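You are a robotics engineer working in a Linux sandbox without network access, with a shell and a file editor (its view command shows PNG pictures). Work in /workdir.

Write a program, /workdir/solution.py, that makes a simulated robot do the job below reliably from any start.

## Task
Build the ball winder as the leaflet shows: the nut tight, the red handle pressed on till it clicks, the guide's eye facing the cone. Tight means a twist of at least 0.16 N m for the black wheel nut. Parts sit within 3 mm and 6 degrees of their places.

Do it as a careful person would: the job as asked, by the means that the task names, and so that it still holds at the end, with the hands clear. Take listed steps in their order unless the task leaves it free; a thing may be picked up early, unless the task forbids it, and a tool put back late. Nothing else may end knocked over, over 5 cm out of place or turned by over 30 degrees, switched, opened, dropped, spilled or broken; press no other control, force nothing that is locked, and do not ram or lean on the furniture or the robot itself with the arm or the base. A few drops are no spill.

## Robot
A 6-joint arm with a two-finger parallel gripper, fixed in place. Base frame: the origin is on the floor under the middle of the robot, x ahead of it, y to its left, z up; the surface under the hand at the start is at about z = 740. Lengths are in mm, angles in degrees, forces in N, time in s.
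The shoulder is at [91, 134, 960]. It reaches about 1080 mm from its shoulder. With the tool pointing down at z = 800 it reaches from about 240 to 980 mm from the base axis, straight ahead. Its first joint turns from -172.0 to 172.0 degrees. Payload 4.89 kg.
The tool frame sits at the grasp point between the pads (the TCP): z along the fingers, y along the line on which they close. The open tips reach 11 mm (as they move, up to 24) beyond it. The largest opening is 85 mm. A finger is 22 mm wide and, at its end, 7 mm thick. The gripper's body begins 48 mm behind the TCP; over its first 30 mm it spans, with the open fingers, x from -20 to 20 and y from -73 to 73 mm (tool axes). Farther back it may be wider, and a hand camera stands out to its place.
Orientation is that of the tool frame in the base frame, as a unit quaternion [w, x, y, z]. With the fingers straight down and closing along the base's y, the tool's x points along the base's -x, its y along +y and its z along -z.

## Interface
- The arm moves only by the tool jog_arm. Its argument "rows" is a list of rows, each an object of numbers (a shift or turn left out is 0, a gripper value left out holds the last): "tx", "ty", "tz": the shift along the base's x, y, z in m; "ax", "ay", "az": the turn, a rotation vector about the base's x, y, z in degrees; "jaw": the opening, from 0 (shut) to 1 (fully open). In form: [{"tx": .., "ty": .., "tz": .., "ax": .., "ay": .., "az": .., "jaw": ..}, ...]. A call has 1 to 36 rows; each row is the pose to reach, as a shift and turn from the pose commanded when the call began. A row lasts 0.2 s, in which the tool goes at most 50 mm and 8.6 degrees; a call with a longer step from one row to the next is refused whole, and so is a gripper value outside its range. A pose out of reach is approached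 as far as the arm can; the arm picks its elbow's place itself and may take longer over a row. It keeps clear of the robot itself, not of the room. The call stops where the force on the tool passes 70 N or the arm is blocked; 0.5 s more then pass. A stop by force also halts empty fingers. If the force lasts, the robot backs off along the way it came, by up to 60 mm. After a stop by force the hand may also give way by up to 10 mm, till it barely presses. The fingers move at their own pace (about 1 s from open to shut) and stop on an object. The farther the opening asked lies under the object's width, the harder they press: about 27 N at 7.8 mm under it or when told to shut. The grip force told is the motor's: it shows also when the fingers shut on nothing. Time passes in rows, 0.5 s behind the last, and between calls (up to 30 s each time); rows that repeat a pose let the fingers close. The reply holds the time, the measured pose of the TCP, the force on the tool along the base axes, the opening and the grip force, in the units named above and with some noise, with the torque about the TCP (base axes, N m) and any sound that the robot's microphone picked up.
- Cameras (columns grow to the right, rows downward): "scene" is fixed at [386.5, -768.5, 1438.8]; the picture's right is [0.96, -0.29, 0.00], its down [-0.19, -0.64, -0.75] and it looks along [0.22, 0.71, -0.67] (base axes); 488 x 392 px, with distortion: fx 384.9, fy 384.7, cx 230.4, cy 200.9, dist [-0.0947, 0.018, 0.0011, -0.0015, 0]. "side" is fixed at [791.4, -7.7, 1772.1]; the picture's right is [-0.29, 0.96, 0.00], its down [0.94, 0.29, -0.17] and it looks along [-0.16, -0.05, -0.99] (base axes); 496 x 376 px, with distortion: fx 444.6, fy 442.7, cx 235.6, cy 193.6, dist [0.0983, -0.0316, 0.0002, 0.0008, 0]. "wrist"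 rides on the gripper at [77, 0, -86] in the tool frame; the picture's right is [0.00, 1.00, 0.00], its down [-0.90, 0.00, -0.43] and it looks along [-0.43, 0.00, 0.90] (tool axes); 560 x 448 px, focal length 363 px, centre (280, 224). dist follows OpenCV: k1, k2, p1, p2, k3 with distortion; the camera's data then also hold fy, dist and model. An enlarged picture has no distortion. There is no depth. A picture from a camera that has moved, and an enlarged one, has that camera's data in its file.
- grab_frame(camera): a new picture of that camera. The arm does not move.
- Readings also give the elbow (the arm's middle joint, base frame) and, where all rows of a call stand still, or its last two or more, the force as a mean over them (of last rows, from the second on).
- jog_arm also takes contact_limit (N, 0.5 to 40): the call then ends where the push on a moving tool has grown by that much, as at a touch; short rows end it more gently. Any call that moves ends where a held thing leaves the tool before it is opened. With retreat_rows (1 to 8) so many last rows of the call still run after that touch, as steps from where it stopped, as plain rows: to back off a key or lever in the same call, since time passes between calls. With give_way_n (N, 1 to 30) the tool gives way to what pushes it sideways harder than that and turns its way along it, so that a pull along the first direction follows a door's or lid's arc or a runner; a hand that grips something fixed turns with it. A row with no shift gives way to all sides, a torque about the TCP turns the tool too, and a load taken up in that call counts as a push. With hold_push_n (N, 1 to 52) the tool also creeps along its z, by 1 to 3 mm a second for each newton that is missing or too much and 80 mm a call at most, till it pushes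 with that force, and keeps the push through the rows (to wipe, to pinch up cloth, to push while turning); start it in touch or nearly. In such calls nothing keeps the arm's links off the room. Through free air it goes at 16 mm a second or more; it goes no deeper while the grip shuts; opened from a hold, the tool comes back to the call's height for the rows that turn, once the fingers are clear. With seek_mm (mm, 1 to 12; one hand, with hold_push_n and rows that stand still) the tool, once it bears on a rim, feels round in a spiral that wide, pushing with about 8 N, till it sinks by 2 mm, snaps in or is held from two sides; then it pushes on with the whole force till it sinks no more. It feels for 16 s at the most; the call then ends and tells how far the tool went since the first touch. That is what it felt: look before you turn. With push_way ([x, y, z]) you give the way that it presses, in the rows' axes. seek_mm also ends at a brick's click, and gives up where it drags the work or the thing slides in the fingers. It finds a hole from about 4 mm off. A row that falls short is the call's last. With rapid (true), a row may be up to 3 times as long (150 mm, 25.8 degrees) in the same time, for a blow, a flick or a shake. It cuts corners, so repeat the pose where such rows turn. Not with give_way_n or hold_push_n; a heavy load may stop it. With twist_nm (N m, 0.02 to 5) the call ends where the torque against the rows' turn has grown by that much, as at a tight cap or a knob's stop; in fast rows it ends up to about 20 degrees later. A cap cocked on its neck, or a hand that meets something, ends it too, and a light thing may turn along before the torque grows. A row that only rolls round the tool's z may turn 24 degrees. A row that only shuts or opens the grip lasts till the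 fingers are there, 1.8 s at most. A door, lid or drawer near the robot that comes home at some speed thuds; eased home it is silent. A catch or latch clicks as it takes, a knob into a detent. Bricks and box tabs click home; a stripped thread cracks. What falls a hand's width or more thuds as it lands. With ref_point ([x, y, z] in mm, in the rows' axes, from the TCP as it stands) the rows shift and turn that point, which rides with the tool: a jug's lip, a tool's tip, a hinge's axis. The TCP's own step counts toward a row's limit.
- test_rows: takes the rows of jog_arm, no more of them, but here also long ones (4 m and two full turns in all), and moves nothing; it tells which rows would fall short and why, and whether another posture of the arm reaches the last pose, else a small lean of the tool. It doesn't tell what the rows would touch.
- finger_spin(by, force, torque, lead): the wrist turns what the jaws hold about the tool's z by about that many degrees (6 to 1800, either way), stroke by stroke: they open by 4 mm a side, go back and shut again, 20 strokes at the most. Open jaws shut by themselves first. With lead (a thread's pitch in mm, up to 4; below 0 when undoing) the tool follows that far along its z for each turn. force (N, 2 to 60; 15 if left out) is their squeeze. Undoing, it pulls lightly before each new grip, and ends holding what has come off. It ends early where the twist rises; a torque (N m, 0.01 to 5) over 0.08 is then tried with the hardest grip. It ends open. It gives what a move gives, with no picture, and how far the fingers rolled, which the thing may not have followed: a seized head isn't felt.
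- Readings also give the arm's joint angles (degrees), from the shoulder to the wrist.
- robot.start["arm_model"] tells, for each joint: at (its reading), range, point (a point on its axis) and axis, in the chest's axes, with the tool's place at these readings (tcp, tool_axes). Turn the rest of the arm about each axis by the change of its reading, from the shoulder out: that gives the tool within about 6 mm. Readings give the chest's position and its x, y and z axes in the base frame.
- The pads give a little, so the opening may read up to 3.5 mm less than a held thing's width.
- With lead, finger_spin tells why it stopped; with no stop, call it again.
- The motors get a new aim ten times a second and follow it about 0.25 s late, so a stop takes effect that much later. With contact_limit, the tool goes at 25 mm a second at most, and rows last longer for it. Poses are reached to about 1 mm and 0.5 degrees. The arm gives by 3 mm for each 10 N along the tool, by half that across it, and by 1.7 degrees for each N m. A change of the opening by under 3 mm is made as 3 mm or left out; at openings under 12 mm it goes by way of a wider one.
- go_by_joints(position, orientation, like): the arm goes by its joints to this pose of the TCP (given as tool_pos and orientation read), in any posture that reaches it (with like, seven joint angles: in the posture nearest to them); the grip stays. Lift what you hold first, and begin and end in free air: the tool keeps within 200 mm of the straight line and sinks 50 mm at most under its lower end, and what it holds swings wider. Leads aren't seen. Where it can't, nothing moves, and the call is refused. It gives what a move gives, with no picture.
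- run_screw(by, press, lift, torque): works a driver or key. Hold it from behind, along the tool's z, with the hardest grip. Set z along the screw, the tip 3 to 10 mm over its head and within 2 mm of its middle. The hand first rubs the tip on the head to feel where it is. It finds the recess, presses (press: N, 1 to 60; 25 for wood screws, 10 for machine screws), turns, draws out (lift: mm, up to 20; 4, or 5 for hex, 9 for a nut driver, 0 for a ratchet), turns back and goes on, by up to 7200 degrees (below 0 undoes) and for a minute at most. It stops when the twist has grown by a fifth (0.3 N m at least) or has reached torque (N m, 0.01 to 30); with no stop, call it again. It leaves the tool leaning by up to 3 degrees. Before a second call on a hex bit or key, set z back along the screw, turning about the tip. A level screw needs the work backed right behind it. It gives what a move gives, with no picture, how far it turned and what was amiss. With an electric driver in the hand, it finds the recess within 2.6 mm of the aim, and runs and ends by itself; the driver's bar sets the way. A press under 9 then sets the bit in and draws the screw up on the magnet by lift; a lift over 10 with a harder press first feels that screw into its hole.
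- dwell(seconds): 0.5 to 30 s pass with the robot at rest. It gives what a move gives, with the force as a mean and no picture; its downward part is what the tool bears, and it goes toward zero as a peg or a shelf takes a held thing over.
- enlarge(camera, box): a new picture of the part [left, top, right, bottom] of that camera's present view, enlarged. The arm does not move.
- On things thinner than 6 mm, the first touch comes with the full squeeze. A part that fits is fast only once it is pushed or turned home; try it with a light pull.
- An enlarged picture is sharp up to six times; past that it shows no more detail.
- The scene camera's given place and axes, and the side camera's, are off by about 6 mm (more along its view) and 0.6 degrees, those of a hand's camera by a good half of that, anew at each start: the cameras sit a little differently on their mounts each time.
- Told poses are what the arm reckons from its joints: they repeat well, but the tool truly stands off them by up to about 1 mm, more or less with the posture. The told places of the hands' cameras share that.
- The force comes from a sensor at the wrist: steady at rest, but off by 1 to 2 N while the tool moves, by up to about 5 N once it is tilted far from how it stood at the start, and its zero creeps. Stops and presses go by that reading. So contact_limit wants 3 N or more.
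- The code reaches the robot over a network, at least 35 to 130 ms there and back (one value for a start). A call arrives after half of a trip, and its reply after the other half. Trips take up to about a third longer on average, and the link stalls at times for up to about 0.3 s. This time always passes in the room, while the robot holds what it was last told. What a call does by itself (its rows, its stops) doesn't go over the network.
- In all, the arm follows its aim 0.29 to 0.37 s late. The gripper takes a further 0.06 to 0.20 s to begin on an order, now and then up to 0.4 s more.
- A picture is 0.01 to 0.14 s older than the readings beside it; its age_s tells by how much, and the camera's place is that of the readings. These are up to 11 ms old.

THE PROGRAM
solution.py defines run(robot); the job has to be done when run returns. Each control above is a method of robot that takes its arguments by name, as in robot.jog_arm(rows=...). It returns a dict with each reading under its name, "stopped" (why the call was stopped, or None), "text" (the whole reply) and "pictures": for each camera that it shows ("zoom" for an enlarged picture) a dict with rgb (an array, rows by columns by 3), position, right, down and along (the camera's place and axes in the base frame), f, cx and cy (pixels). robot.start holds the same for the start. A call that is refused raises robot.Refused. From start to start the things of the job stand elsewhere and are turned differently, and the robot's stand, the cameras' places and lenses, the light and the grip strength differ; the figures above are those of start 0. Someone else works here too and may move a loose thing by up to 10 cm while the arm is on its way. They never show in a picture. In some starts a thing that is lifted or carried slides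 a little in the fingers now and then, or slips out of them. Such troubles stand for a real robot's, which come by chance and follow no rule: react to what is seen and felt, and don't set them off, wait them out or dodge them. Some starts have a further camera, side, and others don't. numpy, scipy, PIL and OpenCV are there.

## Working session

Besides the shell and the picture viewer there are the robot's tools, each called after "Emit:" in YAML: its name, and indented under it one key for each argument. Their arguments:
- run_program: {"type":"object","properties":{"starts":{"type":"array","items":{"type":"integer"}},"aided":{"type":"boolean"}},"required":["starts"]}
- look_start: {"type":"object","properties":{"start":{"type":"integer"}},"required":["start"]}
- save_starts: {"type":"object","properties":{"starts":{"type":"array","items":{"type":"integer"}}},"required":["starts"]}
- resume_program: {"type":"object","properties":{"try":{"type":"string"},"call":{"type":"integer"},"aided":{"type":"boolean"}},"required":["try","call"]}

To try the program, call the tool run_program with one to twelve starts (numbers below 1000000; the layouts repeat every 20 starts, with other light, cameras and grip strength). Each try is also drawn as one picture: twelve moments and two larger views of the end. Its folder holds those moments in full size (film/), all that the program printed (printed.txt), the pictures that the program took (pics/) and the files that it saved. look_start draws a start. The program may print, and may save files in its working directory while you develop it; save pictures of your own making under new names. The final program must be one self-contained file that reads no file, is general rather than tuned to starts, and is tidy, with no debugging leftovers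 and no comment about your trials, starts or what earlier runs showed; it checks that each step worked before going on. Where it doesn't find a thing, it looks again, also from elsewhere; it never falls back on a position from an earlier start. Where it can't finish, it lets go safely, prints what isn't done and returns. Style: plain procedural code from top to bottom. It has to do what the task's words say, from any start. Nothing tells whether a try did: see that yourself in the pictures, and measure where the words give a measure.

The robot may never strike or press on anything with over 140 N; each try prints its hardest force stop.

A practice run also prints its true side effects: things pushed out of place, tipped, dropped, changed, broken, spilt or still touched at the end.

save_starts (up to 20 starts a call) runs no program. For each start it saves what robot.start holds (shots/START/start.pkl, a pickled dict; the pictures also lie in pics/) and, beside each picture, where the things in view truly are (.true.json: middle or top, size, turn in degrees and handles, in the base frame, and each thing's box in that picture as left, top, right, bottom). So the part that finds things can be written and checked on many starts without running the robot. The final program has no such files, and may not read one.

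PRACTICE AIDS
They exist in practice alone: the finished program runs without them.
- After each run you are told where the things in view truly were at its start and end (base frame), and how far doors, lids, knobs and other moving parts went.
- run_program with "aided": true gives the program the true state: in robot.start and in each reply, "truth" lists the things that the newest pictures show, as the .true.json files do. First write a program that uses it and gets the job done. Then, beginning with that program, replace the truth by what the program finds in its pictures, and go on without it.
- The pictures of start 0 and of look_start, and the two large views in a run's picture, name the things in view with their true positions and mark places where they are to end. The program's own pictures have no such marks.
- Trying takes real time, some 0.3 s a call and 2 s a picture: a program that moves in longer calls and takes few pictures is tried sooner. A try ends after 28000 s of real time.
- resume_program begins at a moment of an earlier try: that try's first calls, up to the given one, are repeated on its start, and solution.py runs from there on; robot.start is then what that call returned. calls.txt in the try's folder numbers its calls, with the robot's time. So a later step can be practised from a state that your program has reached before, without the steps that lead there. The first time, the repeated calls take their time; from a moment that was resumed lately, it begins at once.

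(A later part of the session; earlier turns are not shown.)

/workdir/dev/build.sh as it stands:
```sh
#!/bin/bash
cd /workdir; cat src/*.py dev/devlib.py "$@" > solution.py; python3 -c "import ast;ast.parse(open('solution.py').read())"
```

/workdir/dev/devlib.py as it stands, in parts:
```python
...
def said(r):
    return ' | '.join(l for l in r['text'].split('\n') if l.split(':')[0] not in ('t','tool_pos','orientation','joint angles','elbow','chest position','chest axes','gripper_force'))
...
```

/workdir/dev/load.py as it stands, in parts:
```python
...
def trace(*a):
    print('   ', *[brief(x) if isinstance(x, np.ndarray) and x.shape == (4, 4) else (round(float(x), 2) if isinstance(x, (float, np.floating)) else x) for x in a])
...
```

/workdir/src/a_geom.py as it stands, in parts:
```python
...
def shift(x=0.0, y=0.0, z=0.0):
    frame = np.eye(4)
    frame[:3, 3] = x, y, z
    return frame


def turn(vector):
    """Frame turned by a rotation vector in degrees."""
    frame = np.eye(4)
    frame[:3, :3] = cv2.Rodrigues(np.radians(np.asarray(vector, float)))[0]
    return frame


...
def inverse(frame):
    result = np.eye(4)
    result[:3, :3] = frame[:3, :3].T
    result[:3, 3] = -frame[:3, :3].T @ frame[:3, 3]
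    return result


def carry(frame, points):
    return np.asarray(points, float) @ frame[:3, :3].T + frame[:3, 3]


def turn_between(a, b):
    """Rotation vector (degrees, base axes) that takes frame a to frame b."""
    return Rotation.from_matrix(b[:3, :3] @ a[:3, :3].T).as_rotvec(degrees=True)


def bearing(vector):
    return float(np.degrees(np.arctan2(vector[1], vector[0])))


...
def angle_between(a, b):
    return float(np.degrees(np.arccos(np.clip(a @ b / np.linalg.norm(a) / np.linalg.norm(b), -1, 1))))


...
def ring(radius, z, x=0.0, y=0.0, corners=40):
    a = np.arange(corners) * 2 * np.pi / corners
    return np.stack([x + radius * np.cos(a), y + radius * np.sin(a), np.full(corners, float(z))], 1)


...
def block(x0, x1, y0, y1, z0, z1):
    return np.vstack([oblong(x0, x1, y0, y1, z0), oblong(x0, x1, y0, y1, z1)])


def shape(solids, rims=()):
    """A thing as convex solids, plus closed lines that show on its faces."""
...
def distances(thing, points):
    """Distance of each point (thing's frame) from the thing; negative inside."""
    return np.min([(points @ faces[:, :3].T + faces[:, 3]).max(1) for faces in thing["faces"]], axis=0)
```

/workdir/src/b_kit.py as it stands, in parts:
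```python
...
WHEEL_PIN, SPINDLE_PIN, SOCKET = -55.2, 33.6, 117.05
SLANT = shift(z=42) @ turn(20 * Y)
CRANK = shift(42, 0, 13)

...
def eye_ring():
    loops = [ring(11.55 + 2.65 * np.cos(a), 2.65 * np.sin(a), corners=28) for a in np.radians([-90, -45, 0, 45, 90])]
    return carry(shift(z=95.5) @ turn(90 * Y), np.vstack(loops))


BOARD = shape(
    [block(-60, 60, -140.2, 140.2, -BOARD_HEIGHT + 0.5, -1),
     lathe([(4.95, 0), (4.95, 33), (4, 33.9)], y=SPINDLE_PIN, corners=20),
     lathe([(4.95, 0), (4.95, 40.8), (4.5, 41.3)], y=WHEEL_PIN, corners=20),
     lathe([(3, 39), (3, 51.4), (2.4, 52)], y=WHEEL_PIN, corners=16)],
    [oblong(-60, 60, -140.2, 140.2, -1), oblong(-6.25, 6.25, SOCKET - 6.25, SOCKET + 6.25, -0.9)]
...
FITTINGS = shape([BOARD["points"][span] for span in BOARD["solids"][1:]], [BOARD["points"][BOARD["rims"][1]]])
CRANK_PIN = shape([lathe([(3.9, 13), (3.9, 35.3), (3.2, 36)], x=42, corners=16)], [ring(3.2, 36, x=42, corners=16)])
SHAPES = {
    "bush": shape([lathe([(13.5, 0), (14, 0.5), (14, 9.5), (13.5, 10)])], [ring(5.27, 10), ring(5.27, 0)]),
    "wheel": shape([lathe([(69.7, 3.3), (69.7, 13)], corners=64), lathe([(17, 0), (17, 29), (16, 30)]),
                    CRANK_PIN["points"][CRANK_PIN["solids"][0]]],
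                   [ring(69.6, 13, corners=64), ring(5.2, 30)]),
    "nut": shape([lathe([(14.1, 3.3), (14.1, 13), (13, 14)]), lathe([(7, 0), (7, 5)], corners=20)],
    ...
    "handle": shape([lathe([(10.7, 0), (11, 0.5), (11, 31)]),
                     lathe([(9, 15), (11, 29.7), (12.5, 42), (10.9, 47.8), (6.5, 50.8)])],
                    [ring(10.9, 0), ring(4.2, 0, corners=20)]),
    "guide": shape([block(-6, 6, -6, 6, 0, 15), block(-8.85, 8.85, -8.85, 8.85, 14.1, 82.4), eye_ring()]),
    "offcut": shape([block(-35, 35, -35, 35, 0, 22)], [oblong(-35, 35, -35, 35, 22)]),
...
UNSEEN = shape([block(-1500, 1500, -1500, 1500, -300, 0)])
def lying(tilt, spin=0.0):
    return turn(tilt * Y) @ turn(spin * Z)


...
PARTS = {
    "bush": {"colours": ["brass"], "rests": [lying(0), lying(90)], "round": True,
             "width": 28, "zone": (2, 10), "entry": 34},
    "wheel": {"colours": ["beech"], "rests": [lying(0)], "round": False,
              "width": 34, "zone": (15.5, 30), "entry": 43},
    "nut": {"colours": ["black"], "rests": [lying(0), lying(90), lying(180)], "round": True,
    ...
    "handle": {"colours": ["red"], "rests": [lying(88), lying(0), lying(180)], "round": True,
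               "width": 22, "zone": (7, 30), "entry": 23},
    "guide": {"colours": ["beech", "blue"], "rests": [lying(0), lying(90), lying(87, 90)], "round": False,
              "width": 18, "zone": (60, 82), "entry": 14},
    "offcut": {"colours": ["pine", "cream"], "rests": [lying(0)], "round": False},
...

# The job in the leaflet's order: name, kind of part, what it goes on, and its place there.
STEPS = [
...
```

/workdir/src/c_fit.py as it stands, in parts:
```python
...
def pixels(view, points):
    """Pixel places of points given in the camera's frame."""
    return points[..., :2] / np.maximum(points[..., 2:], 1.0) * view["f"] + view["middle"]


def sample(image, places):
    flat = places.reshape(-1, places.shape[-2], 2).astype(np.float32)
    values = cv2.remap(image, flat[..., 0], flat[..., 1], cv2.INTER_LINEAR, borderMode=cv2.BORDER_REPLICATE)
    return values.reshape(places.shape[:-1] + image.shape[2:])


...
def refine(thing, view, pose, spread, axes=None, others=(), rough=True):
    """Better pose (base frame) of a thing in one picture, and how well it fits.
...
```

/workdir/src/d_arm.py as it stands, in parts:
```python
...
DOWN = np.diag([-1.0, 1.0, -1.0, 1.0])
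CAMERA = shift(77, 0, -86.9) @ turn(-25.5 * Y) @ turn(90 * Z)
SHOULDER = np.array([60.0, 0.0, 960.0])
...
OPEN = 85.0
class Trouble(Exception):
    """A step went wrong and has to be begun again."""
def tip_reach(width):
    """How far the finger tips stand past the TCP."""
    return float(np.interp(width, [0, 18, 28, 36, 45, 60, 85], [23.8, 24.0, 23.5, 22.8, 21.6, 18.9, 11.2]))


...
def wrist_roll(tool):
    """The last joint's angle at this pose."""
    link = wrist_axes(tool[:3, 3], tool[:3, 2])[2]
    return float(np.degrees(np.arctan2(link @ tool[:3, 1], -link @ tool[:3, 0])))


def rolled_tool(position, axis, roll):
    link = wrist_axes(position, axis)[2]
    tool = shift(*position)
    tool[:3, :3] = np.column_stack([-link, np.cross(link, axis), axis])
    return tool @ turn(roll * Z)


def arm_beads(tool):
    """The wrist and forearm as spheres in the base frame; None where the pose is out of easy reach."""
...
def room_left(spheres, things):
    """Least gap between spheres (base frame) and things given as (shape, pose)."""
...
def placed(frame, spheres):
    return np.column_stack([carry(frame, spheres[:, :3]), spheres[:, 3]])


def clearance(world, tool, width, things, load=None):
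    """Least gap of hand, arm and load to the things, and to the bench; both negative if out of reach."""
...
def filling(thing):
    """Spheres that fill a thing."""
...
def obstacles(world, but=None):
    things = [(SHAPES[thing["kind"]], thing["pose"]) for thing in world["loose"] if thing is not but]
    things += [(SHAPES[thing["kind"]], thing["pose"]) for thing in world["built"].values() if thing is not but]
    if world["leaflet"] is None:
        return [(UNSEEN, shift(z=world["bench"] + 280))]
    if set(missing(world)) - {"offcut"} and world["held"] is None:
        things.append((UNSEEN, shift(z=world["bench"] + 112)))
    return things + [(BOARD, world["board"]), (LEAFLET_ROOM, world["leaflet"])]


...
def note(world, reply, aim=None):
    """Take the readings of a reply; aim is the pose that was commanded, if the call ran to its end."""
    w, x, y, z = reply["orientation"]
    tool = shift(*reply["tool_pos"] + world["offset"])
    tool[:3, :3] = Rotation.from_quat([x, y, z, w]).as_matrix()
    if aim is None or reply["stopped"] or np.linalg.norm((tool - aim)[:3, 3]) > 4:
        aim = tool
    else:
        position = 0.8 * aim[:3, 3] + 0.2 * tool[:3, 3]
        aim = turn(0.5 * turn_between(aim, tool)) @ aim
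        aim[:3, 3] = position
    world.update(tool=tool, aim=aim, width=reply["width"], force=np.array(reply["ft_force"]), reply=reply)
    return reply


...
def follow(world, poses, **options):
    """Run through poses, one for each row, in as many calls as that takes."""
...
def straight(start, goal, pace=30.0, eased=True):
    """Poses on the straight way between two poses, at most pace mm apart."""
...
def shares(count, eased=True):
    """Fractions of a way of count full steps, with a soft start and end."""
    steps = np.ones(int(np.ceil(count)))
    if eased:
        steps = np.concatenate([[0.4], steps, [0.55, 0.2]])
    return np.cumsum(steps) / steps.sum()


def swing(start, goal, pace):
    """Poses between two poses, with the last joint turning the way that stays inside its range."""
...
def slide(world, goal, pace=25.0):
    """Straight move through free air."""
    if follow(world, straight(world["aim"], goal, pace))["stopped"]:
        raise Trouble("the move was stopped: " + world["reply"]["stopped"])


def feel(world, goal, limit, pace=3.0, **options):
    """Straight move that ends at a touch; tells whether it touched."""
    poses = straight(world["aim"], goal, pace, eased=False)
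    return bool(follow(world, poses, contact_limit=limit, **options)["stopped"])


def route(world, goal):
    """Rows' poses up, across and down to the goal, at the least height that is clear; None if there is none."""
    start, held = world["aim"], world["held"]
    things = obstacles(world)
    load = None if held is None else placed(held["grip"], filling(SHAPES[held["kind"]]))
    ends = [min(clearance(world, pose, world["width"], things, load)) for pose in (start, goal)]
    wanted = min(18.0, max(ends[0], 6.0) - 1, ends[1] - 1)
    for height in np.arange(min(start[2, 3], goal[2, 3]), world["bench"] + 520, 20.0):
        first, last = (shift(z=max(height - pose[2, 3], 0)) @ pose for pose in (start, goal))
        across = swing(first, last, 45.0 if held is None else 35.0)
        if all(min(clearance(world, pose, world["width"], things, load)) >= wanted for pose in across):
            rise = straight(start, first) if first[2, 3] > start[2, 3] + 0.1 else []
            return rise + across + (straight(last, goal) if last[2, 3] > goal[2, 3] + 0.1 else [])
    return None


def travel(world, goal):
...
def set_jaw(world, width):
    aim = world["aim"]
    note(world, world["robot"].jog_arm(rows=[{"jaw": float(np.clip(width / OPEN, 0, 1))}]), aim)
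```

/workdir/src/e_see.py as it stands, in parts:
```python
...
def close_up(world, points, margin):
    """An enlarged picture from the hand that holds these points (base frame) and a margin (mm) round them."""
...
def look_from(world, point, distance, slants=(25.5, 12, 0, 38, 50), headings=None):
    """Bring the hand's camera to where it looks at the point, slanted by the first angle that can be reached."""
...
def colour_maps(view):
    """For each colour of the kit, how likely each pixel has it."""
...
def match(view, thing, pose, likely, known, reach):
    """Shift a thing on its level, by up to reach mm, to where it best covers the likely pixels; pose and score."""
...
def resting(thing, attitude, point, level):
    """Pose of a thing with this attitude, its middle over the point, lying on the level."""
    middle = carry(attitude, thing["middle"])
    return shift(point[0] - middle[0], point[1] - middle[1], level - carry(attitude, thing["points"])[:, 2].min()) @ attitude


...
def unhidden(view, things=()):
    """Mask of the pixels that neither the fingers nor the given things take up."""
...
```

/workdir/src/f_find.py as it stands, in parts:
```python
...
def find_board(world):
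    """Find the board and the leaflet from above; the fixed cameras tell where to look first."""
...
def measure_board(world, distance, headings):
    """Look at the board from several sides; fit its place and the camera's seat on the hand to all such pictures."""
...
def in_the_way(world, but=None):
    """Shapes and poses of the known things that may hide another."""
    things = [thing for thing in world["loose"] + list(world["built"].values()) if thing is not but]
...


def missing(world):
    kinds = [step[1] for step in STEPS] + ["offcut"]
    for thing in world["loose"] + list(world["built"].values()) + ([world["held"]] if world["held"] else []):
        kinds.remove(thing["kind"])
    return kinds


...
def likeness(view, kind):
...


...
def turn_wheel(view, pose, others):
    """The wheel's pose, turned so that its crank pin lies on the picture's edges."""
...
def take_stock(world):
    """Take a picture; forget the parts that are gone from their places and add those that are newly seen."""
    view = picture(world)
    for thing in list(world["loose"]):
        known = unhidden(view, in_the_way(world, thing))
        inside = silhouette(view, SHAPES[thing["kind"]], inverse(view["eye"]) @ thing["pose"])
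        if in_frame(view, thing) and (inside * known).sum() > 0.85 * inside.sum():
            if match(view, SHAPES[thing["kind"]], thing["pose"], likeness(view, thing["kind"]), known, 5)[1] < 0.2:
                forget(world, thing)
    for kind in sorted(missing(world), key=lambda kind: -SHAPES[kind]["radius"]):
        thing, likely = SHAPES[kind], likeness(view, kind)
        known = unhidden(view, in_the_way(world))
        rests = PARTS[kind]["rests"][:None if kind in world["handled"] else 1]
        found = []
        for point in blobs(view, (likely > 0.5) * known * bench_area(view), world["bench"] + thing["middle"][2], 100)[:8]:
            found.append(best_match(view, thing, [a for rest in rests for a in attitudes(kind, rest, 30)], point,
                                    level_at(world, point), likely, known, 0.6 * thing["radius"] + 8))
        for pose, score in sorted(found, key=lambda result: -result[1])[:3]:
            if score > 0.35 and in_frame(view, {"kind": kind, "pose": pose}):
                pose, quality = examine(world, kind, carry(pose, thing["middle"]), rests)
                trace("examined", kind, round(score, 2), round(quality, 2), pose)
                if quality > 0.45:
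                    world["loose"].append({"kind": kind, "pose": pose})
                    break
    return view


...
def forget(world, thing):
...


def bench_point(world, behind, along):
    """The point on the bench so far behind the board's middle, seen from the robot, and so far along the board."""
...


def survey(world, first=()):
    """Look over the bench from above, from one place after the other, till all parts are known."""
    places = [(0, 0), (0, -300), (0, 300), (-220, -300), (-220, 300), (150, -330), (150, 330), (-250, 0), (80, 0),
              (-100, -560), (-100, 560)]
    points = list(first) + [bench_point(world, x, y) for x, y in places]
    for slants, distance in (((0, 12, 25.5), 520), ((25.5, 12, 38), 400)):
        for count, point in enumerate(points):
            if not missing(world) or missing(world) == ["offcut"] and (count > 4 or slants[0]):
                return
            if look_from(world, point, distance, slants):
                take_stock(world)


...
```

```bash
cd /workdir; cp -r src src_v13; python3 - <<'E'
import re
def sub(f,a,b):
    s=open(f).read(); assert s.count(a)==1,(f,a,s.count(a)); open(f,'w').write(s.replace(a,b))
f='src/b_kit.py'
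sub(f,'CRANK = shift(42, 0, 13)','CRANK = shift(42, 0, 14)\nHANDLE_LENGTH = 50.8')
sub(f,'ring(11.55 + 2.65 * np.cos(a), 2.65 * np.sin(a), corners=28)','ring(12.3 + 3 * np.cos(a), 3 * np.sin(a), corners=28)')
sub(f,'shift(z=95.5) @ turn(90 * Y)','shift(z=96.5) @ turn(90 * Y)')
sub(f,'block(-8.85, 8.85, -8.85, 8.85, 14.1, 82.4)','block(-8.9, 8.9, -8.9, 8.9, 14.1, 83.5)')
sub(f,'"zone": (60, 82), "entry": 14','"zone": (48, 82), "entry": 14')
sub(f,'"zone": (7, 30), "entry": 23','"zone": (7, 30), "entry": 22')
sub(f,'(6.5, 50.8)','(6.5, HANDLE_LENGTH)')
s=open(f).read(); i=s.index('# The job in the leaflet')
s=s[:i]+'''# The job in the leaflet's order: for each step the kind of part, what it goes on, and its place there.
STEPS = {
    "spindle's bush": ("bush", "board", shift(0, SPINDLE_PIN, 0)),
    "wheel's bush": ("bush", "board", shift(0, WHEEL_PIN, 0)),
    "wheel": ("wheel", "board", shift(0, WHEEL_PIN, 10) @ turn(-90 * Z)),
    "nut": ("nut", "board", shift(0, WHEEL_PIN, 41.3)),
    "spindle": ("spindle", "board", shift(0, SPINDLE_PIN, 10) @ turn(90 * Z)),
    "cone": ("cone", "spindle", SLANT),
    "handle": ("handle", "wheel", CRANK),
    "guide": ("guide", "board", shift(0, SOCKET, -14) @ turn(90 * Z)),
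}


'''
open(f,'w').write(s)

f='src/d_arm.py'
sub(f,'''    if set(missing(world)) - {"offcut"} and world["held"] is None:
        things.append((UNSEEN, shift(z=world["bench"] + 112)))
''','')
sub(f,'np.linalg.norm((tool - aim)[:3, 3]) > 4:','np.linalg.norm((tool - aim)[:3, 3]) > 1.5:')
sub(f,'''    world.update(tool=tool, aim=aim, width=reply["width"], force=np.array(reply["ft_force"]), reply=reply)
    return reply
''','''    world.update(tool=tool, aim=aim, width=reply["width"], reply=reply)
    world["heard"] += str(reply.get("heard", ""))
    held = world["held"]
    if held and (world["width"] < PARTS[held["kind"]]["width"] - 6 or "left the tool" in str(reply["stopped"])):
        world.update(held=None, lost=np.append(tool[:2, 3], world["bench"]))
        trace("SLIP", held["kind"], tool @ held["grip"], said(reply))
        raise Trouble(f"the {held['kind']} has slipped out of the fingers")
    return reply
''')
sub(f,'''def route(world, goal):''','''def lifted(pose, height):
    """The pose raised to this height, or as far toward it as the arm reaches."""
    raised = (shift(z=rise) @ pose for rise in np.arange(height - pose[2, 3], 0, -10.0))
    return next((higher for higher in raised if arm_beads(higher) is not None), pose)


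def route(world, goal):''')
sub(f,'''    for height in np.arange(min(start[2, 3], goal[2, 3]), world["bench"] + 520, 20.0):
        first, last = (shift(z=max(height - pose[2, 3], 0)) @ pose for pose in (start, goal))
''','''    lowest = min(start[2, 3], goal[2, 3])
    if held is None and np.linalg.norm((goal - start)[:2, 3]) > 30:
        lowest = max(lowest, world["bench"] + 150)
    for height in np.arange(lowest, world["bench"] + 520, 20.0):
        first, last = lifted(start, height), lifted(goal, height)
''')
f='src/f_find.py'
sub(f,'kinds = [step[1] for step in STEPS] + ["offcut"]','kinds = [kind for kind, _, _ in STEPS.values()] + ["offcut"]')
sub(f,'''            if match(view, SHAPES[thing["kind"]], thing["pose"], likeness(view, thing["kind"]), known, 5)[1] < 0.2:
                forget(world, thing)
''','''            pose, score = match(view, SHAPES[thing["kind"]], thing["pose"], likeness(view, thing["kind"]), known, 20)
            if score < 0.2 or np.linalg.norm((pose - thing["pose"])[:3, 3]) > 8:
                trace("gone", thing["kind"], score, (pose - thing["pose"])[:3, 3])
                forget(world, thing)
''')
s=open(f).read(); i=s.index('def survey(')
s=s[:i]+'''def survey(world, first):
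    """Look at this point from above, then over the bench from one place after the other, till all parts are known."""
    places = [(0, 0), (0, -300), (0, 300), (-220, -300), (-220, 300), (150, -330), (150, 330), (-250, 0), (80, 0),
              (-100, -560), (-100, 560)]
    points = [first] + sorted((bench_point(world, x, y) for x, y in places), key=lambda p: np.linalg.norm(p - first))
    set_jaw(world, OPEN)
    for slants, distance in (((0, 12, 25.5), 520), ((25.5, 12, 38), 400)):
        for count, point in enumerate(points):
            if look_from(world, point, distance, slants):
                take_stock(world)
                if not missing(world) or missing(world) == ["offcut"] and (count > 6 or slants[0] or world["handled"]):
                    return


def look_again(world, thing):
    """Refit a loose thing from where the hand is; tells whether it is still there."""
    kind, others = thing["kind"], in_the_way(world, thing) + [(FITTINGS, world["board"])]
    view = close_up(world, carry(thing["pose"], SHAPES[kind]["points"]), 7)
    turning = 0 if kind == "wheel" or PARTS[kind]["round"] and abs(thing["pose"][2, 2]) > 0.98 else 3
    pose, quality = refine(SHAPES[kind], view, thing["pose"], (2.5, 2.5, 0, 0, 0, turning), others=others)
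    if kind == "wheel":
        pose = refine(CRANK_PIN, view, pose, (0.1, 0.1, 0, 0, 0, 1.5), pose, others)[0]
    trace("look again", kind, (pose - thing["pose"])[:3, 3], pose, quality)
    if quality > 0.55:
        thing["pose"] = pose
    return quality > 0.55


'''
open(f,'w').write(s)
E
cat > src/g_grip.py <<'E'
# ---------------------------------------------------------------- gripping
# A grip is the tool's pose in a part's frame: spun round the part's axis, then leant over sideways.

LEANS = (0, -15, 15, -30, 30, -45, 45, -60, 60, -90, 90, -135, 135)


def tilt_of(pose):
    return angle_between(pose[:3, 2], Z)


@functools.lru_cache(maxsize=1024)
def leant_grip(kind, spin, lean, tilts):
    """The grip that lays most of the pads on a part, with the tips clear of what it rests on at these tilts."""
    part, points = PARTS[kind], carry(turn(-spin * Z), SHAPES[kind]["points"])
    tool = turn(lean * Y) @ DOWN
    across, along = tool[:3, 0], tool[:3, 2]
    tips = np.stack(np.meshgrid(np.arange(-24, 24.1, 0.5), 0.0, np.arange(-12, 90, 0.5)), -1).reshape(-1, 3)
    for tilt in tilts:
        up = carry(turn(np.copysign(tilt, lean) * Y), Z)
        floor = part["zone"][0] if tilt == 0 else (points @ up).min() + 2.2
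        tips = tips[tips @ up - 11 * abs(across @ up) >= floor - 0.01]
    heights = np.arange(0.5, points[:, 2].max())
    beside = carry(turn(spin * Z), np.outer(heights, Z) + (part["width"] / 2 + 0.6) * Y)
    worth = 1.0 * ((part["zone"][0] < heights) & (heights < part["zone"][1])) - 4 * (distances(SHAPES[kind], beside) < 0)
    axis = np.outer(heights, Z) - tips[:, None]
    inside = np.minimum(11 - np.abs(axis @ across), 18 - np.abs(18 + axis @ along))
    best = tips[(np.tanh(np.maximum(inside, 0) / 3) @ worth).argmax()]
    return shift(*best) @ tool @ shift(z=-tip_reach(part["width"]))


def way_in(kind, grip):
    """How far the tool has to draw back along its axis to be clear of the part."""
    ahead = carry(inverse(grip), SHAPES[kind]["points"])
    return tip_reach(PARTS[kind]["width"]) - ahead[np.abs(ahead[:, 0]) < 25, 2].min() + 14


def hand_room(world, kind, pose, grip, opening, things, rise):
    """Least gap round the hand as it comes to a part or leaves it, and as it lifts or lowers the part."""
    tool, width = pose @ grip, PARTS[kind]["width"]
    if abs(tool[2, 1]) > 0.36 or tool[2, 2] > -0.45:
        return -1.0
    own, back = things + [(SHAPES[kind], pose)], way_in(kind, grip)
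    gap, low = clearance(world, tool, opening, own)
    if min(gap, low) < 0.8:
        return -1.0
    gaps = [gap] + [clearance(world, tool @ shift(z=-share * back), opening, own)[0] for share in (0.25, 0.6, 1)]
    gaps += [clearance(world, shift(*share * rise) @ tool, width, things)[0] for share in (0, 0.5, 1)]
    return min(gaps)


def plan_grip(world, thing, seat, rise, leans=LEANS):
    """The most upright grip that can take the thing up and lower it onto the seat; None if there is none."""
    kind, things = thing["kind"], obstacles(world, thing)
    part = PARTS[kind]
    spins = range(0, 360, 90 if kind == "guide" else 15)
    tilts = [tilt_of(pose) for pose in (thing["pose"], seat)]
    rests = tuple(0 if tilt < 45 else round(tilt) for tilt in tilts)
    others = [(SHAPES[other["kind"]], other["pose"]) for other in world["loose"] if other is not thing]
    if min(room_left(placed(shift(*share * rise) @ seat, filling(SHAPES[kind])), others) for share in (0, 0.5, 1)) < 2:
        return None

    def merit(pose, grip, opening, way):
        gap = hand_room(world, kind, pose, grip, opening, things, way)
        return -np.inf if gap < 1.2 else min(gap, 4.0) - abs(wrist_roll(pose @ grip)) / 200

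    def cost(lean):
        """Steep grips are best; leant to its own side, the camera sees a part end on."""
        return max(abs(tilt - abs(lean)) for tilt in tilts) / 20 + 0.8 * (15 < lean < 90)

    best = (-np.inf, None)
    for lean in sorted(leans, key=cost):
        if best[0] > 3.5 - cost(lean) or cost(lean) > 3.9:
            break
        grips = [turn(spin * Z) @ leant_grip(kind, spin % 180 if kind == "guide" else 0, lean, rests) for spin in spins]
        ends = [merit(seat, grip, part["width"] + 9, rise) for grip in grips]
        for opening, penalty in ((part["width"] + 15, 0), (part["width"] + 8, 1)):
            for k, grip in enumerate(grips):
                twins = range(len(grips)) if part["round"] else (k, k - 2) if kind == "guide" else (k,)
                end = max(twins, key=lambda twin: ends[twin])
                if ends[end] > -np.inf and abs((thing["pose"] @ grip)[2, 1]) < 0.14 + 0.2 * (kind == "guide"):
                    value = (merit(thing["pose"], grip, opening, 40 * Z) + ends[end]) / 2 - penalty - cost(lean)
                    if value > best[0]:
                        best = (value, {"grip": grip, "opening": opening, "spin": spins[k] - spins[end], "lean": lean})
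    return best[1]


def take_hold(world, thing, plan):
    """Look at a loose part once more from close by, then go in and grip it."""
    kind, grip = thing["kind"], plan["grip"]
    back = way_in(kind, grip)
    trace("PLAN", kind, plan["opening"], plan["spin"], plan["lean"], thing["pose"] @ grip)
    set_jaw(world, plan["opening"])
    travel(world, thing["pose"] @ grip @ shift(z=-back))
    there = look_again(world, thing)
    forget(world, thing)
    world["lost"] = thing["pose"][:3, 3]
    if not there:
        raise Trouble(f"the {kind} is not where it was")
    tool = thing["pose"] @ grip
    near = tool @ shift(z=8 - back)
    if follow(world, straight(world["aim"], near, 4, False) + straight(near, tool, 4), contact_limit=6)["stopped"]:
        trace("stopped", said(world["reply"]))
        slide(world, tool @ shift(z=-back))
        raise Trouble(f"the fingers met something on the way to the {kind}")
    set_jaw(world, 0)
    world["handled"].add(kind)
    pose = thing["pose"] @ turn(plan["spin"] * Z)
    seat = inverse(world["tool"]) @ pose
    world["held"] = {"kind": kind, "from": pose, "grip": shift(y=-seat[1, 3]) @ seat}
    trace("gripped", kind, world["width"], world["reply"]["gripper_force"], seat)
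    if abs(world["width"] - PARTS[kind]["width"]) > 4:
        let_go(world)
        raise Trouble(f"the grip on the {kind} is wrong")


def check_grip(world):
    """Measure how the held part sits in the fingers: as it was gripped, slid down in them, or also tipped."""
    held = world["held"]
    thing = SHAPES[held["kind"]]
    points = carry(world["tool"] @ held["grip"], thing["points"])
    view = close_up(world, np.vstack([points, points - 15 * Z]), 6)
    pose, axes = world["tool"] @ held["grip"], world["tool"] @ shift(z=15)
    others = in_the_way(world) + [(BOARD, world["board"])]
    still = refine(thing, view, pose, (0.25, 0.3, 0.25, 0.2, 0.2, 0.2), axes, others, rough=False)
    slid = max((refine(thing, view, shift(z=-drop) @ pose, (0.25, 0.25, 2, 0.2, 0.2, 0.2), None, others, rough=False)
                for drop in range(-3, 25, 3)), key=lambda result: result[1])
    tipped = refine(thing, view, slid[0], (4, 0.4, 4, 0.5, 6, 0.5), axes, others)
    for tag, (p, q) in zip(("still", "slid", "tipped"), (still, slid, tipped)):
        trace("in hand", tag, (p - pose)[:3, 3], turn_between(pose, p), q, world["width"])
    pose, quality = max(still, (slid[0], slid[1] - 0.04), (tipped[0], tipped[1] - 0.12), key=lambda result: result[1])
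    if quality > 0.45:
        held["grip"] = inverse(world["tool"]) @ pose
    return quality > 0.45


def let_go(world):
    """Open the fingers and draw them back from the part."""
    held, world["held"] = world["held"], None
    set_jaw(world, max(world["width"], PARTS[held["kind"]]["width"]) + 9)
    slide(world, world["aim"] @ shift(z=-way_in(held["kind"], inverse(held["grip"]))), 12)


def set_down(world, rest):
    """Stand or lay the held part on the bench."""
    held = world["held"]
    travel(world, shift(z=28) @ rest @ inverse(held["grip"]))
    check_grip(world)
    over, end = (shift(z=z) @ rest @ inverse(held["grip"]) for z in (6, -8))
    follow(world, straight(world["aim"], over, 4, False) + straight(over, end, 2, False), contact_limit=5)
    trace("set down", inverse(rest) @ world["tool"] @ held["grip"], said(world["reply"]))
    thing = {"kind": held["kind"], "pose": rest}
    world["lost"] = rest[:3, 3]
    let_go(world)
    if look_again(world, thing):
        world["loose"].append(thing)


def free_places(world):
    """The roomiest points of bare bench between the robot and the board, each with its room."""
    set_jaw(world, OPEN)
    if not look_from(world, bench_point(world, -190, 0), 520, (0, 12, 25.5)):
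        return []
    view = take_stock(world)
    bare = cv2.medianBlur(np.uint8(colour_maps(view)["bench"] > 0.3), 5) * unhidden(view)
    room = cv2.distanceTransform(np.pad(bare[1:-1, 1:-1], 1), cv2.DIST_L2, 3) * 520 / view["f"]
    points = np.array([bench_point(world, x, y) for x in range(-260, -99, 20) for y in range(-340, 341, 20)])
    rooms = sample(room, pixels(view, carry(inverse(view["eye"]), points)))
    places = []
    for k in np.argsort(-rooms):
        if rooms[k] > 45 and all(np.linalg.norm(points[k] - point) > 110 for point, _ in places):
            places.append((points[k], rooms[k]))
    return places[:4]


def make_room(world, thing, seat, rise, leans):
    """Move the part, or else a neighbour of it or of its seat, to a free place, so that the part can be fitted."""
    places = free_places(world)

    def nearness(other):
        return min(np.linalg.norm((other["pose"] - pose)[:2, 3]) for pose in (thing["pose"], seat))

    if not any(other is thing for other in world["loose"]):
        return
    movers = sorted((other for other in world["loose"] if other["kind"] != "offcut"), key=nearness)
    for mover in [other for other in movers if nearness(other) < 200]:
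        kind, tilt = mover["kind"], tilt_of(mover["pose"])
        rest = lying(90) if tilt > 125 else PARTS[kind]["rests"][0]
        without = dict(world, loose=[other for other in world["loose"] if other is not mover])
        for point, room in places:
            for heading in bearing(point - SHOULDER) + np.array([180, 90, -90, 0]):
                moved = {"kind": kind, "pose": resting(SHAPES[kind], turn(heading * Z) @ rest, point, world["bench"])}
                plan = room > SHAPES[kind]["radius"] + 10 and plan_grip(world, mover, moved["pose"], 30 * Z)
                trial = dict(without, loose=without["loose"] + [moved])
                if plan and (mover is not thing or tilt > 125 or plan_grip(trial, moved, seat, rise, leans)):
                    take_hold(world, mover, plan)
                    return set_down(world, moved["pose"])
    raise Trouble(f"there is no way to grip the {thing['kind']}")


E
cat > src/h_job.py <<'E'
# ---------------------------------------------------------------- the steps


def touch(world, point, reach=8.0):
    """Lower the shut finger tips onto something at this point; its height, or None if they meet nothing."""
    things, choices = obstacles(world), []
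    for roll in range(-150, 151, 30):
        tool = rolled_tool(point + (tip_reach(0) + reach) * Z, -Z, roll)
        choices.append((min(clearance(world, tool, 0, things)[0], reach - 1) - 0.005 * abs(roll), tool))
    gap, tool = max(choices, key=lambda choice: choice[0])
    if gap < 2:
        return None
    set_jaw(world, 0)
    travel(world, tool)
    return world["tool"][2, 3] - tip_reach(0) if feel(world, shift(z=-2 * reach) @ tool, 4, 1.5) else None


def level_board(world):
    """Feel the board's height, which the pictures tell only roughly."""
    for spot in ([0, -100, 0], [0, 75, 0]):
        height = touch(world, carry(world["board"], spot))
        if height is not None:
            rise = height - world["board"][2, 3]
            world["bench"] += rise
            for pose in [world["board"], world["leaflet"]] + [thing["pose"] for thing in world["loose"]]:
                pose[2, 3] += rise
            trace("board height", height)
            return slide(world, shift(z=60) @ world["aim"])


def prepare(world):
    """Find the board and the parts, and measure the board closely."""
    world.update(sights=[], loose=[], blur=5.0)
    find_board(world)
    measure_board(world, 280, (0, 120, -120))
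    survey(world, bench_point(world, 0, 0))
    level_board(world)
    set_jaw(world, OPEN)
    measure_board(world, 185, (-140, -50, 40, 130))
    world["ready"] = True


def fetch(world, kind, seat):
    """Get a part into the hand, gripped so that it can go onto the seat."""
    rise, leans = (PARTS[kind]["entry"] + 26) * seat[:3, 2], (0,) if kind == "nut" else LEANS
    for _ in range(5):
        things = [thing for thing in world["loose"] if thing["kind"] == kind]
        whole = things and not set(missing(world)) - {"offcut"}
        survey(world, (things[0]["pose"][:3, 3] + seat[:3, 3]) / 2 if whole else world["lost"])
        things = [thing for thing in world["loose"] if thing["kind"] == kind]
        if not things:
            raise Trouble(f"no {kind} is to be seen")
        for thing in things:
            plan = plan_grip(world, thing, seat, rise, leans)
            if plan:
                return take_hold(world, thing, plan)
        make_room(world, things[0], seat, rise, leans)
    raise Trouble(f"the {kind} can't be gripped")


def height_over(world, seat):
    return (inverse(seat) @ world["tool"] @ world["held"]["grip"])[2, 3]


def lower_onto(world, seat, home):
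    """Bring the held part over its pin or socket and lower it till it is within home mm of its seat."""
    held = world["held"]
    entry = PARTS[held["kind"]]["entry"]
    travel(world, seat @ shift(z=entry + 26) @ inverse(held["grip"]))
    for _ in range(3):
        if not check_grip(world):
            raise Trouble(f"the {held['kind']} does not sit right in the fingers")
        over, end = (seat @ shift(z=z) @ inverse(held["grip"]) for z in (entry + 5, -4))
        follow(world, straight(world["aim"], over, 4, False) + straight(over, end, 3, False), contact_limit=6)
        trace("down", inverse(seat) @ world["tool"] @ held["grip"], said(world["reply"]))
        if height_over(world, seat) > home:
            check_grip(world)
        if height_over(world, seat) > home:
            note(world, world["robot"].jog_arm(rows=[{}], hold_push_n=10, seek_mm=3, push_way=(-seat[:3, 2]).tolist()))
            trace("seek", inverse(seat) @ world["tool"] @ held["grip"], said(world["reply"]))
        if height_over(world, seat) <= home:
            return
        slide(world, shift(*(entry + 14 - height_over(world, seat)) * seat[:3, 2]) @ world["aim"], 6)
    raise Trouble(f"the {held['kind']} does not go onto its place")


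def tighten(world, seat):
    """Run the nut down its thread till the twist rises, then try it with more than the twist asked for."""
    robot, held = world["robot"], world["held"]
    tool, height = world["tool"], height_over(world, seat)
    for _ in range(8):
        reply = note(world, robot.finger_spin(by=900, force=15, torque=0.24, lead=1.0))
        trace("spin", world["tool"], said(reply))
        height = max(height - abs(reply["fingers rolled"]) / 360, 0.0)
        tool[2, 3] = seat[2, 3] + height + PARTS["nut"]["zone"][0] + tip_reach(PARTS["nut"]["width"])
        follow(world, swing(world["aim"], rolled_tool(tool[:3, 3], -Z, 0), 3.0))
        held["grip"] = inverse(world["tool"]) @ seat @ shift(z=height)
        if "twist" in str(reply["stopped"]):
            set_jaw(world, 0)
            before = world["tool"]
            reply = note(world, robot.jog_arm(rows=[{"az": -0.6 * k} for k in range(1, 13)], twist_nm=0.2))
            trace("twist", turn_between(before, world["tool"]), height, said(reply))
            if "torque" in str(reply["stopped"]):
                return
    let_go(world)
    raise Trouble("the nut does not get tight")


def press_handle(world, seat):
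    """Press on the handle with the shut finger tips till it clicks."""
    if touch(world, carry(seat, (HANDLE_LENGTH + 3) * Z)) is None:
        return False
    home = False
    for force in (22, 30, 40):
        if not home:
            feel(world, shift(z=-16) @ world["aim"], force, 1.5)
            height = world["tool"][2, 3] - tip_reach(0) - seat[2, 3] - HANDLE_LENGTH
            trace("press", force, height, said(world["reply"]))
            home = height < 0.5 or height < 1.5 and "snap" in world["heard"]
    slide(world, shift(z=35) @ world["aim"])
    set_jaw(world, 60)
    return home


def place_of(world, name):
    """Where a part belongs in the finished winder."""
    _, base, place = STEPS[name]
    return (world["board"] if base == "board" else place_of(world, base)) @ place


def pin_of(world, name):
    """Frame of the upright axis that a fitted part can turn round."""
    base = STEPS[name][1]
    return shift(*place_of(world, name if base == "board" else base)[:3, 3])


def misfit(world, name):
    """How far a fitted part stands too high and is turned from its place; None if it isn't seen there."""
    kind, thing = STEPS[name][0], world["built"][name]
    place, pin, others = place_of(world, name), pin_of(world, name), in_the_way(world, thing) + [(BOARD, world["board"])]
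    turning = {"spindle": 12, "cone": 4, "handle": 3, "guide": 1}.get(kind, 0)
    middle = carry(place, SHAPES[kind]["middle"])
    for heading in (None, 0, 90, -90):
        if heading is not None or not in_view(world, middle):
            set_jaw(world, OPEN)
            if not look_from(world, middle, 260, (25.5, 38), bearing(middle - SHOULDER) + (heading or 0) + np.array([0, 20, -20])):
                continue
        view = close_up(world, carry(place, SHAPES[kind]["points"]), 10)
        pose, quality = refine(SHAPES[kind], view, thing["pose"], (0.3, 0.3, 0.3 if kind == "handle" else 3, 0, 0, turning), pin, others)
        if kind == "wheel":
            pose, sure = turn_wheel(view, pose, others)
            quality = min(quality, sure)
        height, angle = (pose - place)[2, 3], turn_between(place, pose)[2]
        trace("misfit", name, height, angle, inverse(place) @ pose, quality)
        if quality > 0.6:
            return height, angle
    return None


def in_view(world, point):
    ahead = carry(inverse(world["tool"] @ CAMERA), point)
    return 90 < ahead[2] < 300 and np.abs(ahead[:2]).max() < 0.4 * ahead[2]


def true_up(world, name, angle):
    """Grip a fitted part again, turn it round its pin by this angle and push it down."""
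    thing, pin = world["built"][name], pin_of(world, name)
    plan = plan_grip(world, thing, place_of(world, name), 0 * Z)
    if plan is None:
        raise Trouble(f"the {name} can't be gripped to set it right")
    take_hold(world, thing, plan)
    tool = world["aim"]
    follow(world, [pin @ turn(share * angle * Z) @ inverse(pin) @ tool for share in shares(abs(angle) / 2 + 1)])
    feel(world, shift(*-14 * place_of(world, name)[:3, 2]) @ world["aim"], 10, 2.0)
    thing["pose"] = place_of(world, name)
    let_go(world)


def secure(world, name):
    """Check that a fitted part sits in its place, and set it right if it doesn't."""
    kind, thing = STEPS[name][0], world["built"][name]
    for _ in range(4):
        found = misfit(world, name)
        if found is None:
            del world["built"][name]
            world["lost"] = thing["pose"][:3, 3]
            raise Trouble(f"the {name} is not on its place")
        height, angle = found
        pin = pin_of(world, name)
        thing["pose"] = pin @ turn(angle * Z) @ inverse(pin) @ place_of(world, name)
        if height < 2.4 and (abs(angle) < 2.5 or kind == "guide"):
            return
        thing["pose"][2, 3] += max(height, 0)
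        true_up(world, name, -angle)
    raise Trouble(f"the {name} does not stay in its place")


def build(world, name):
    """One step of the leaflet: put the part on, make it fast, and check it."""
    kind, base, place = STEPS[name]
    seat = (world["board"] if base == "board" else world["built"][base]["pose"]) @ place
    if name not in world["built"]:
        fetch(world, kind, seat)
        world["heard"] = ""
        lower_onto(world, seat, {"nut": 7.5, "handle": 4.0}.get(kind, 2.0))
        if kind == "nut":
            tighten(world, seat)
        world["built"][name] = {"kind": kind, "pose": seat}
        let_go(world)
    if kind == "handle" and not press_handle(world, seat):
        if misfit(world, name) is None:
            del world["built"][name]
        raise Trouble("the handle has not clicked")
    secure(world, name)


E
cat > src/y_world.py <<'E'
def new_world(robot):
    """All that the program knows about the robot and the room."""
    lens = robot.start["pictures"]["wrist"]
    world = {
        "robot": robot, "heard": "", "offset": np.zeros(3), "looks": 0, "mount": np.eye(4), "blur": 5.0, "sights": [],
        "lens": {"f": lens["f"], "middle": np.array([lens["cx"], lens["cy"]]), "size": np.array(lens["rgb"].shape[1::-1])},
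        "bench": 740.0, "board": None, "leaflet": None, "ready": False,
        "loose": [], "built": {}, "held": None, "handled": set(), "lost": np.array([650.0, 0.0, 740.0]), "done": set(),
    }
    note(world, robot.start)
    return world


E
cat > src/z_run.py <<'E'
def work(world):
    """Do whatever is still to do, from the state that things are in."""
    if world["held"]:
        set_down(world, world["held"]["from"])
    if not world["ready"]:
        prepare(world)
    for name in STEPS:
        if name not in world["done"] or name not in world["built"]:
            world["done"].discard(name)
            build(world, name)
            world["done"].add(name)
    for name in ("handle", "cone"):
        secure(world, name)


def withdraw(world):
    """Let go of anything still held, where it rests on something, and take the hand well clear."""
    for _ in range(3):
        try:
            if world["held"]:
                feel(world, shift(z=world["bench"] - world["aim"][2, 3]) @ world["aim"], 5, 4.0)
                let_go(world)
            return slide(world, lifted(world["aim"], max(world["bench"] + 300, world["aim"][2, 3])))
        except (Trouble, world["robot"].Refused) as trouble:
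            print(f"While withdrawing: {trouble}.")


def run(robot):
    world = new_world(robot)
    finished = False
    for _ in range(14):
        try:
            work(world)
            finished = True
            break
        except (Trouble, robot.Refused) as trouble:
            print(f"Trying again: {trouble}.")
            trace(said(world["reply"]))
    withdraw(world)
    undone = [name for name in STEPS if name not in world["done"] or name not in world["built"]]
    if finished:
        print("The ball winder is built.")
    else:
        print("Not done: " + (", ".join(undone) or "the last check of the handle and the cone") + ".")
E
dev/build.sh; python3 - <<'E'
exec(open('/workdir/dev/load.py').read())
for kind,spin,lean,tilts in [('bush',0,0,(0,0)),('bush',0,-30,(0,0)),('bush',0,45,(0,0)),('nut',0,135,(180,90)),('nut',0,-45,(90,0)),('wheel',0,0,(0,0)),('wheel',0,-30,(0,0)),('cone',0,15,(0,0)),('cone',0,-45,(103,0)),('handle',0,-30,(88,0)),('handle',0,-45,(88,0)),('handle',0,-60,(88,0)),('handle',0,90,(88,88)),('handle',0,0,(0,0)),('guide',90,-30,(0,0)),('guide',0,-30,(0,0)),('guide',0,-45,(90,0)),('spindle',0,-45,(90,0))]:
    t=time.time(); g=leant_grip(kind,spin,lean,tilts); tip=carry(g,[0,0,tip_reach(PARTS[kind]['width'])]); 
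    zs=np.arange(0,112,.5); a=carry(inverse(g),np.outer(zs,Z)); T=tip_reach(PARTS[kind]['width']); ok=(abs(a[:,0])<11)&(a[:,2]<T)&(a[:,2]>T-37)
    print(kind,spin,lean,tilts,tip,zs[ok][[0,-1]] if ok.any() else None,round(time.time()-t,3))
E
```

```text
bush 0 0 (0, 0) [-3.5  0.   2. ] [ 2.5 38.5] 0.007
bush 0 -30 (0, 0) [8.5 0.  7.5] [ 3. 44.] 0.004
bush 0 45 (0, 0) [-8.  0. 10.] [ 2.5 33.5] 0.005
nut 0 135 (180, 90) [-4.  0.  4.] [0.  7.5] 0.001
nut 0 -45 (90, 0) [ 4.  0. 12.] [ 8.5 31.5] 0.003
wheel 0 0 (0, 0) [ 0.   0.  15.5] [16. 52.] 0.018
wheel 0 -30 (0, 0) [ 8.5  0.  21. ] [16.5 57.5] 0.011
cone 0 15 (0, 0) [-7.  0. 33.] [31.5 69. ] 0.02
cone 0 -45 (103, 0) [ 8.  0. 38.] [30.5 61.5] 0.014
handle 0 -30 (88, 0) [-0.5  0.  12.5] [13.  33.5] 0.008
handle 0 -45 (88, 0) [ 1.5  0.  15. ] [14. 32.] 0.007
handle 0 -60 (88, 0) [ 4.  0. 17.] [10.5 32. ] 0.007
handle 0 90 (88, 88) [-9.  0. 18.] [ 7.5 28.5] 0.013
handle 0 0 (0, 0) [-24.   0.   7.] None 0.024
guide 90 -30 (0, 0) [ 8.5  0.  53.5] [49. 90.] 0.013
guide 0 -30 (0, 0) [ 6.   0.  53.5] [50.5 85.5] 0.011
guide 0 -45 (90, 0) [-1.5  0.  56.5] [58.5 70.5] 0.005
spindle 0 -45 (90, 0) [ 7.5  0.  23. ] [15.5 46. ] 0.009
```

```bash
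cd /workdir; cat > dev/ed.py <<'E'
def sub(f,a,b):
    f='/workdir/src/'+f if '/' not in f else f
    s=open(f).read(); assert s.count(a)==1,(f,a,s.count(a)); open(f,'w').write(s.replace(a,b))
E
python3 - <<'E'
exec(open('/workdir/dev/ed.py').read())
f='g_grip.py'
sub(f,'''    """The grip that lays most of the pads on a part, with the tips clear of what it rests on at these tilts."""''',
'''    """The grip that bears on most of a part, with the tips clear of what it rests on at these tilts; and on how much."""''')
sub(f,'''    best = tips[(np.tanh(np.maximum(inside, 0) / 3) @ worth).argmax()]
    return shift(*best) @ tool @ shift(z=-tip_reach(part["width"]))
''','''    borne = np.tanh(np.maximum(inside, 0) / 2) @ worth - 0.001 * np.abs(tips[:, 0])
    return shift(*tips[borne.argmax()]) @ tool @ shift(z=-tip_reach(part["width"])), borne.max()
''')
sub(f,'''        grips = [turn(spin * Z) @ leant_grip(kind, spin % 180 if kind == "guide" else 0, lean, rests) for spin in spins]
        ends = [merit(seat, grip, part["width"] + 9, rise) for grip in grips]
''','''        leant = [leant_grip(kind, spin % 180 if kind == "guide" else 0, lean, rests) for spin in spins]
        grips = [turn(spin * Z) @ grip for spin, (grip, _) in zip(spins, leant)]
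        ends = [merit(seat, grip, part["width"] + 9, rise) - max(5 - borne, 0) if borne > 1.5 else -np.inf
                for grip, (_, borne) in zip(grips, leant)]
''')
E
dev/build.sh; python3 - <<'E'
exec(open('/workdir/dev/load.py').read())
for kind,spin,lean,tilts in [('bush',0,0,(0,0)),('bush',0,-30,(0,0)),('bush',0,45,(0,0)),('bush',0,-45,(90,0)),('bush',0,-60,(90,0)),('nut',0,135,(180,90)),('nut',0,-45,(90,0)),('nut',0,-60,(90,0)),('wheel',0,0,(0,0)),('cone',0,15,(0,0)),('handle',0,-30,(88,0)),('handle',0,0,(0,0)),('handle',0,-15,(0,0)),('handle',0,-30,(0,0)),('guide',90,-30,(0,0)),('guide',0,-30,(0,0)),('guide',0,-45,(90,0)),('guide',0,0,(0,0)),('spindle',0,0,(0,0))]:
    t=time.time(); g,b=leant_grip(kind,spin,lean,tilts); tip=carry(g,[0,0,tip_reach(PARTS[kind]['width'])]); 
    zs=np.arange(0,112,.5); a=carry(inverse(g),np.outer(zs,Z)); T=tip_reach(PARTS[kind]['width']); ok=(abs(a[:,0])<11)&(a[:,2]<T)&(a[:,2]>T-37)
    print(kind,spin,lean,tilts,tip,zs[ok][[0,-1]] if ok.any() else None,round(b,1))
E
```

```text
bush 0 0 (0, 0) [0. 0. 2.] [ 2.5 38.5] 6.6
bush 0 -30 (0, 0) [9.  0.  7.5] [ 2.5 45. ] 5.8
bush 0 45 (0, 0) [-8.  0. 10.] [ 2.5 33.5] 5.6
bush 0 -45 (90, 0) [ 4.  0. 10.] [ 6.5 29.5] 2.2
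bush 0 -60 (90, 0) [ 6.  0. 12.] [ 3. 28.] 5.3
nut 0 135 (180, 90) [-4.  0.  4.] [0.  7.5] 2.2
nut 0 -45 (90, 0) [ 4.  0. 12.] [ 8.5 31.5] 4.1
nut 0 -60 (90, 0) [ 6.  0. 14.] [ 5. 30.] 7.3
wheel 0 0 (0, 0) [ 0.   0.  15.5] [16. 52.] 13.1
cone 0 15 (0, 0) [-8.  0. 33.] [31. 69.] 27.6
handle 0 -30 (88, 0) [-0.5  0.  12.5] [13.  33.5] 15.0
handle 0 0 (0, 0) [ 0.   0.  44.5] [44.5 81. ] 0.0
handle 0 -15 (0, 0) [-4.5  0.  10. ] [11.5 35.5] 15.7
handle 0 -30 (0, 0) [ 0.5  0.  12.5] [12.5 35. ] 15.9
guide 90 -30 (0, 0) [ 9.   0.  53.5] [48.5 91. ] 31.7
guide 0 -30 (0, 0) [ 6.   0.  53.5] [50.5 85.5] 29.5
guide 0 -45 (90, 0) [-1.5  0.  56.5] [58.5 70.5] 8.7
guide 0 0 (0, 0) [ 0.  0. 48.] [48.5 84.5] 32.4
spindle 0 0 (0, 0) [ 0.  0. 15.] [15.  51.5] 19.6
```

```bash
cd /workdir; python3 - <<'E'
exec(open('/workdir/dev/ed.py').read())
f='g_grip.py'
sub(f,'''    beside = carry(turn(spin * Z), np.outer(heights, Z) + (part["width"] / 2 + 0.6) * Y)
    worth = 1.0 * ((part["zone"][0] < heights) & (heights < part["zone"][1])) - 4 * (distances(SHAPES[kind], beside) < 0)
    axis = np.outer(heights, Z) - tips[:, None]
    inside = np.minimum(11 - np.abs(axis @ across), 18 - np.abs(18 + axis @ along))
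    borne = np.tanh(np.maximum(inside, 0) / 2) @ worth - 0.001 * np.abs(tips[:, 0])
''','''    zone = (part["zone"][0] < heights) & (heights < part["zone"][1])
    wide = distances(SHAPES[kind], carry(turn(spin * Z), np.outer(heights, Z) + (part["width"] / 2 + 0.8) * Y)) < 0
    axis = np.outer(heights, Z) - tips[:, None]
    aside, deep = np.abs(axis @ across), -axis @ along
    on_pad = np.tanh(np.maximum(np.minimum(11 - aside, np.minimum(deep, 36 - deep)), 0) / 2)
    borne = on_pad[:, zone].sum(1) - 4 * ((aside < 13.5) & (deep > 0))[:, wide].sum(1) - 0.001 * np.abs(tips[:, 0])
''')
E
dev/build.sh; python3 - <<'E'
exec(open('/workdir/dev/load.py').read())
for kind,spin,lean,tilts in [('wheel',0,0,(0,0)),('cone',0,15,(0,0)),('cone',0,0,(0,0)),('handle',0,-30,(88,0)),('handle',0,-45,(88,0)),('handle',0,90,(88,88)),('handle',0,0,(0,0)),('handle',0,-15,(0,0)),('handle',0,-30,(0,0)),('guide',90,-30,(0,0)),('guide',0,-30,(0,0)),('guide',0,-45,(90,0)),('guide',0,-60,(90,0)),('guide',0,0,(0,0)),('spindle',0,0,(0,0))]:
    t=time.time(); g,b=leant_grip(kind,spin,lean,tilts); tip=carry(g,[0,0,tip_reach(PARTS[kind]['width'])]); 
    zs=np.arange(0,112,.5); a=carry(inverse(g),np.outer(zs,Z)); T=tip_reach(PARTS[kind]['width']); ok=(abs(a[:,0])<11)&(a[:,2]<T)&(a[:,2]>T-37)
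    print(kind,spin,lean,tilts,tip,zs[ok][[0,-1]] if ok.any() else None,round(b,1))
E
```

```text
wheel 0 0 (0, 0) [ 0.   0.  15.5] [16. 52.] 13.1
cone 0 15 (0, 0) [-8.  0. 33.] [31. 69.] 27.6
cone 0 0 (0, 0) [ 0.  0. 30.] [30.5 67. ] 28.6
handle 0 -30 (88, 0) [-2.   0.  12.5] [14. 31.] 12.9
handle 0 -45 (88, 0) [ 1.5  0.  15. ] [14. 32.] 13.9
handle 0 90 (88, 88) [-9.  0. 18.] [ 7.5 28.5] 19.3
handle 0 0 (0, 0) [ 0.   0.  44.5] [44.5 81. ] 0.0
handle 0 -15 (0, 0) [-7.  0. 10.] [12. 26.] 8.2
handle 0 -30 (0, 0) [-2.   0.  12.5] [14. 31.] 12.9
guide 90 -30 (0, 0) [ 9.   0.  53.5] [48.5 91. ] 31.7
guide 0 -30 (0, 0) [ 2.5  0.  53.5] [52.5 79.5] 23.4
guide 0 -45 (90, 0) [-1.5  0.  56.5] [58.5 70.5] 8.7
guide 0 -60 (90, 0) [ 1.   0.  58.5] [57.  71.5] 10.7
guide 0 0 (0, 0) [-13.5   0.   48. ] None -0.0
spindle 0 0 (0, 0) [ 0.  0. 15.] [15.  51.5] 19.6
```

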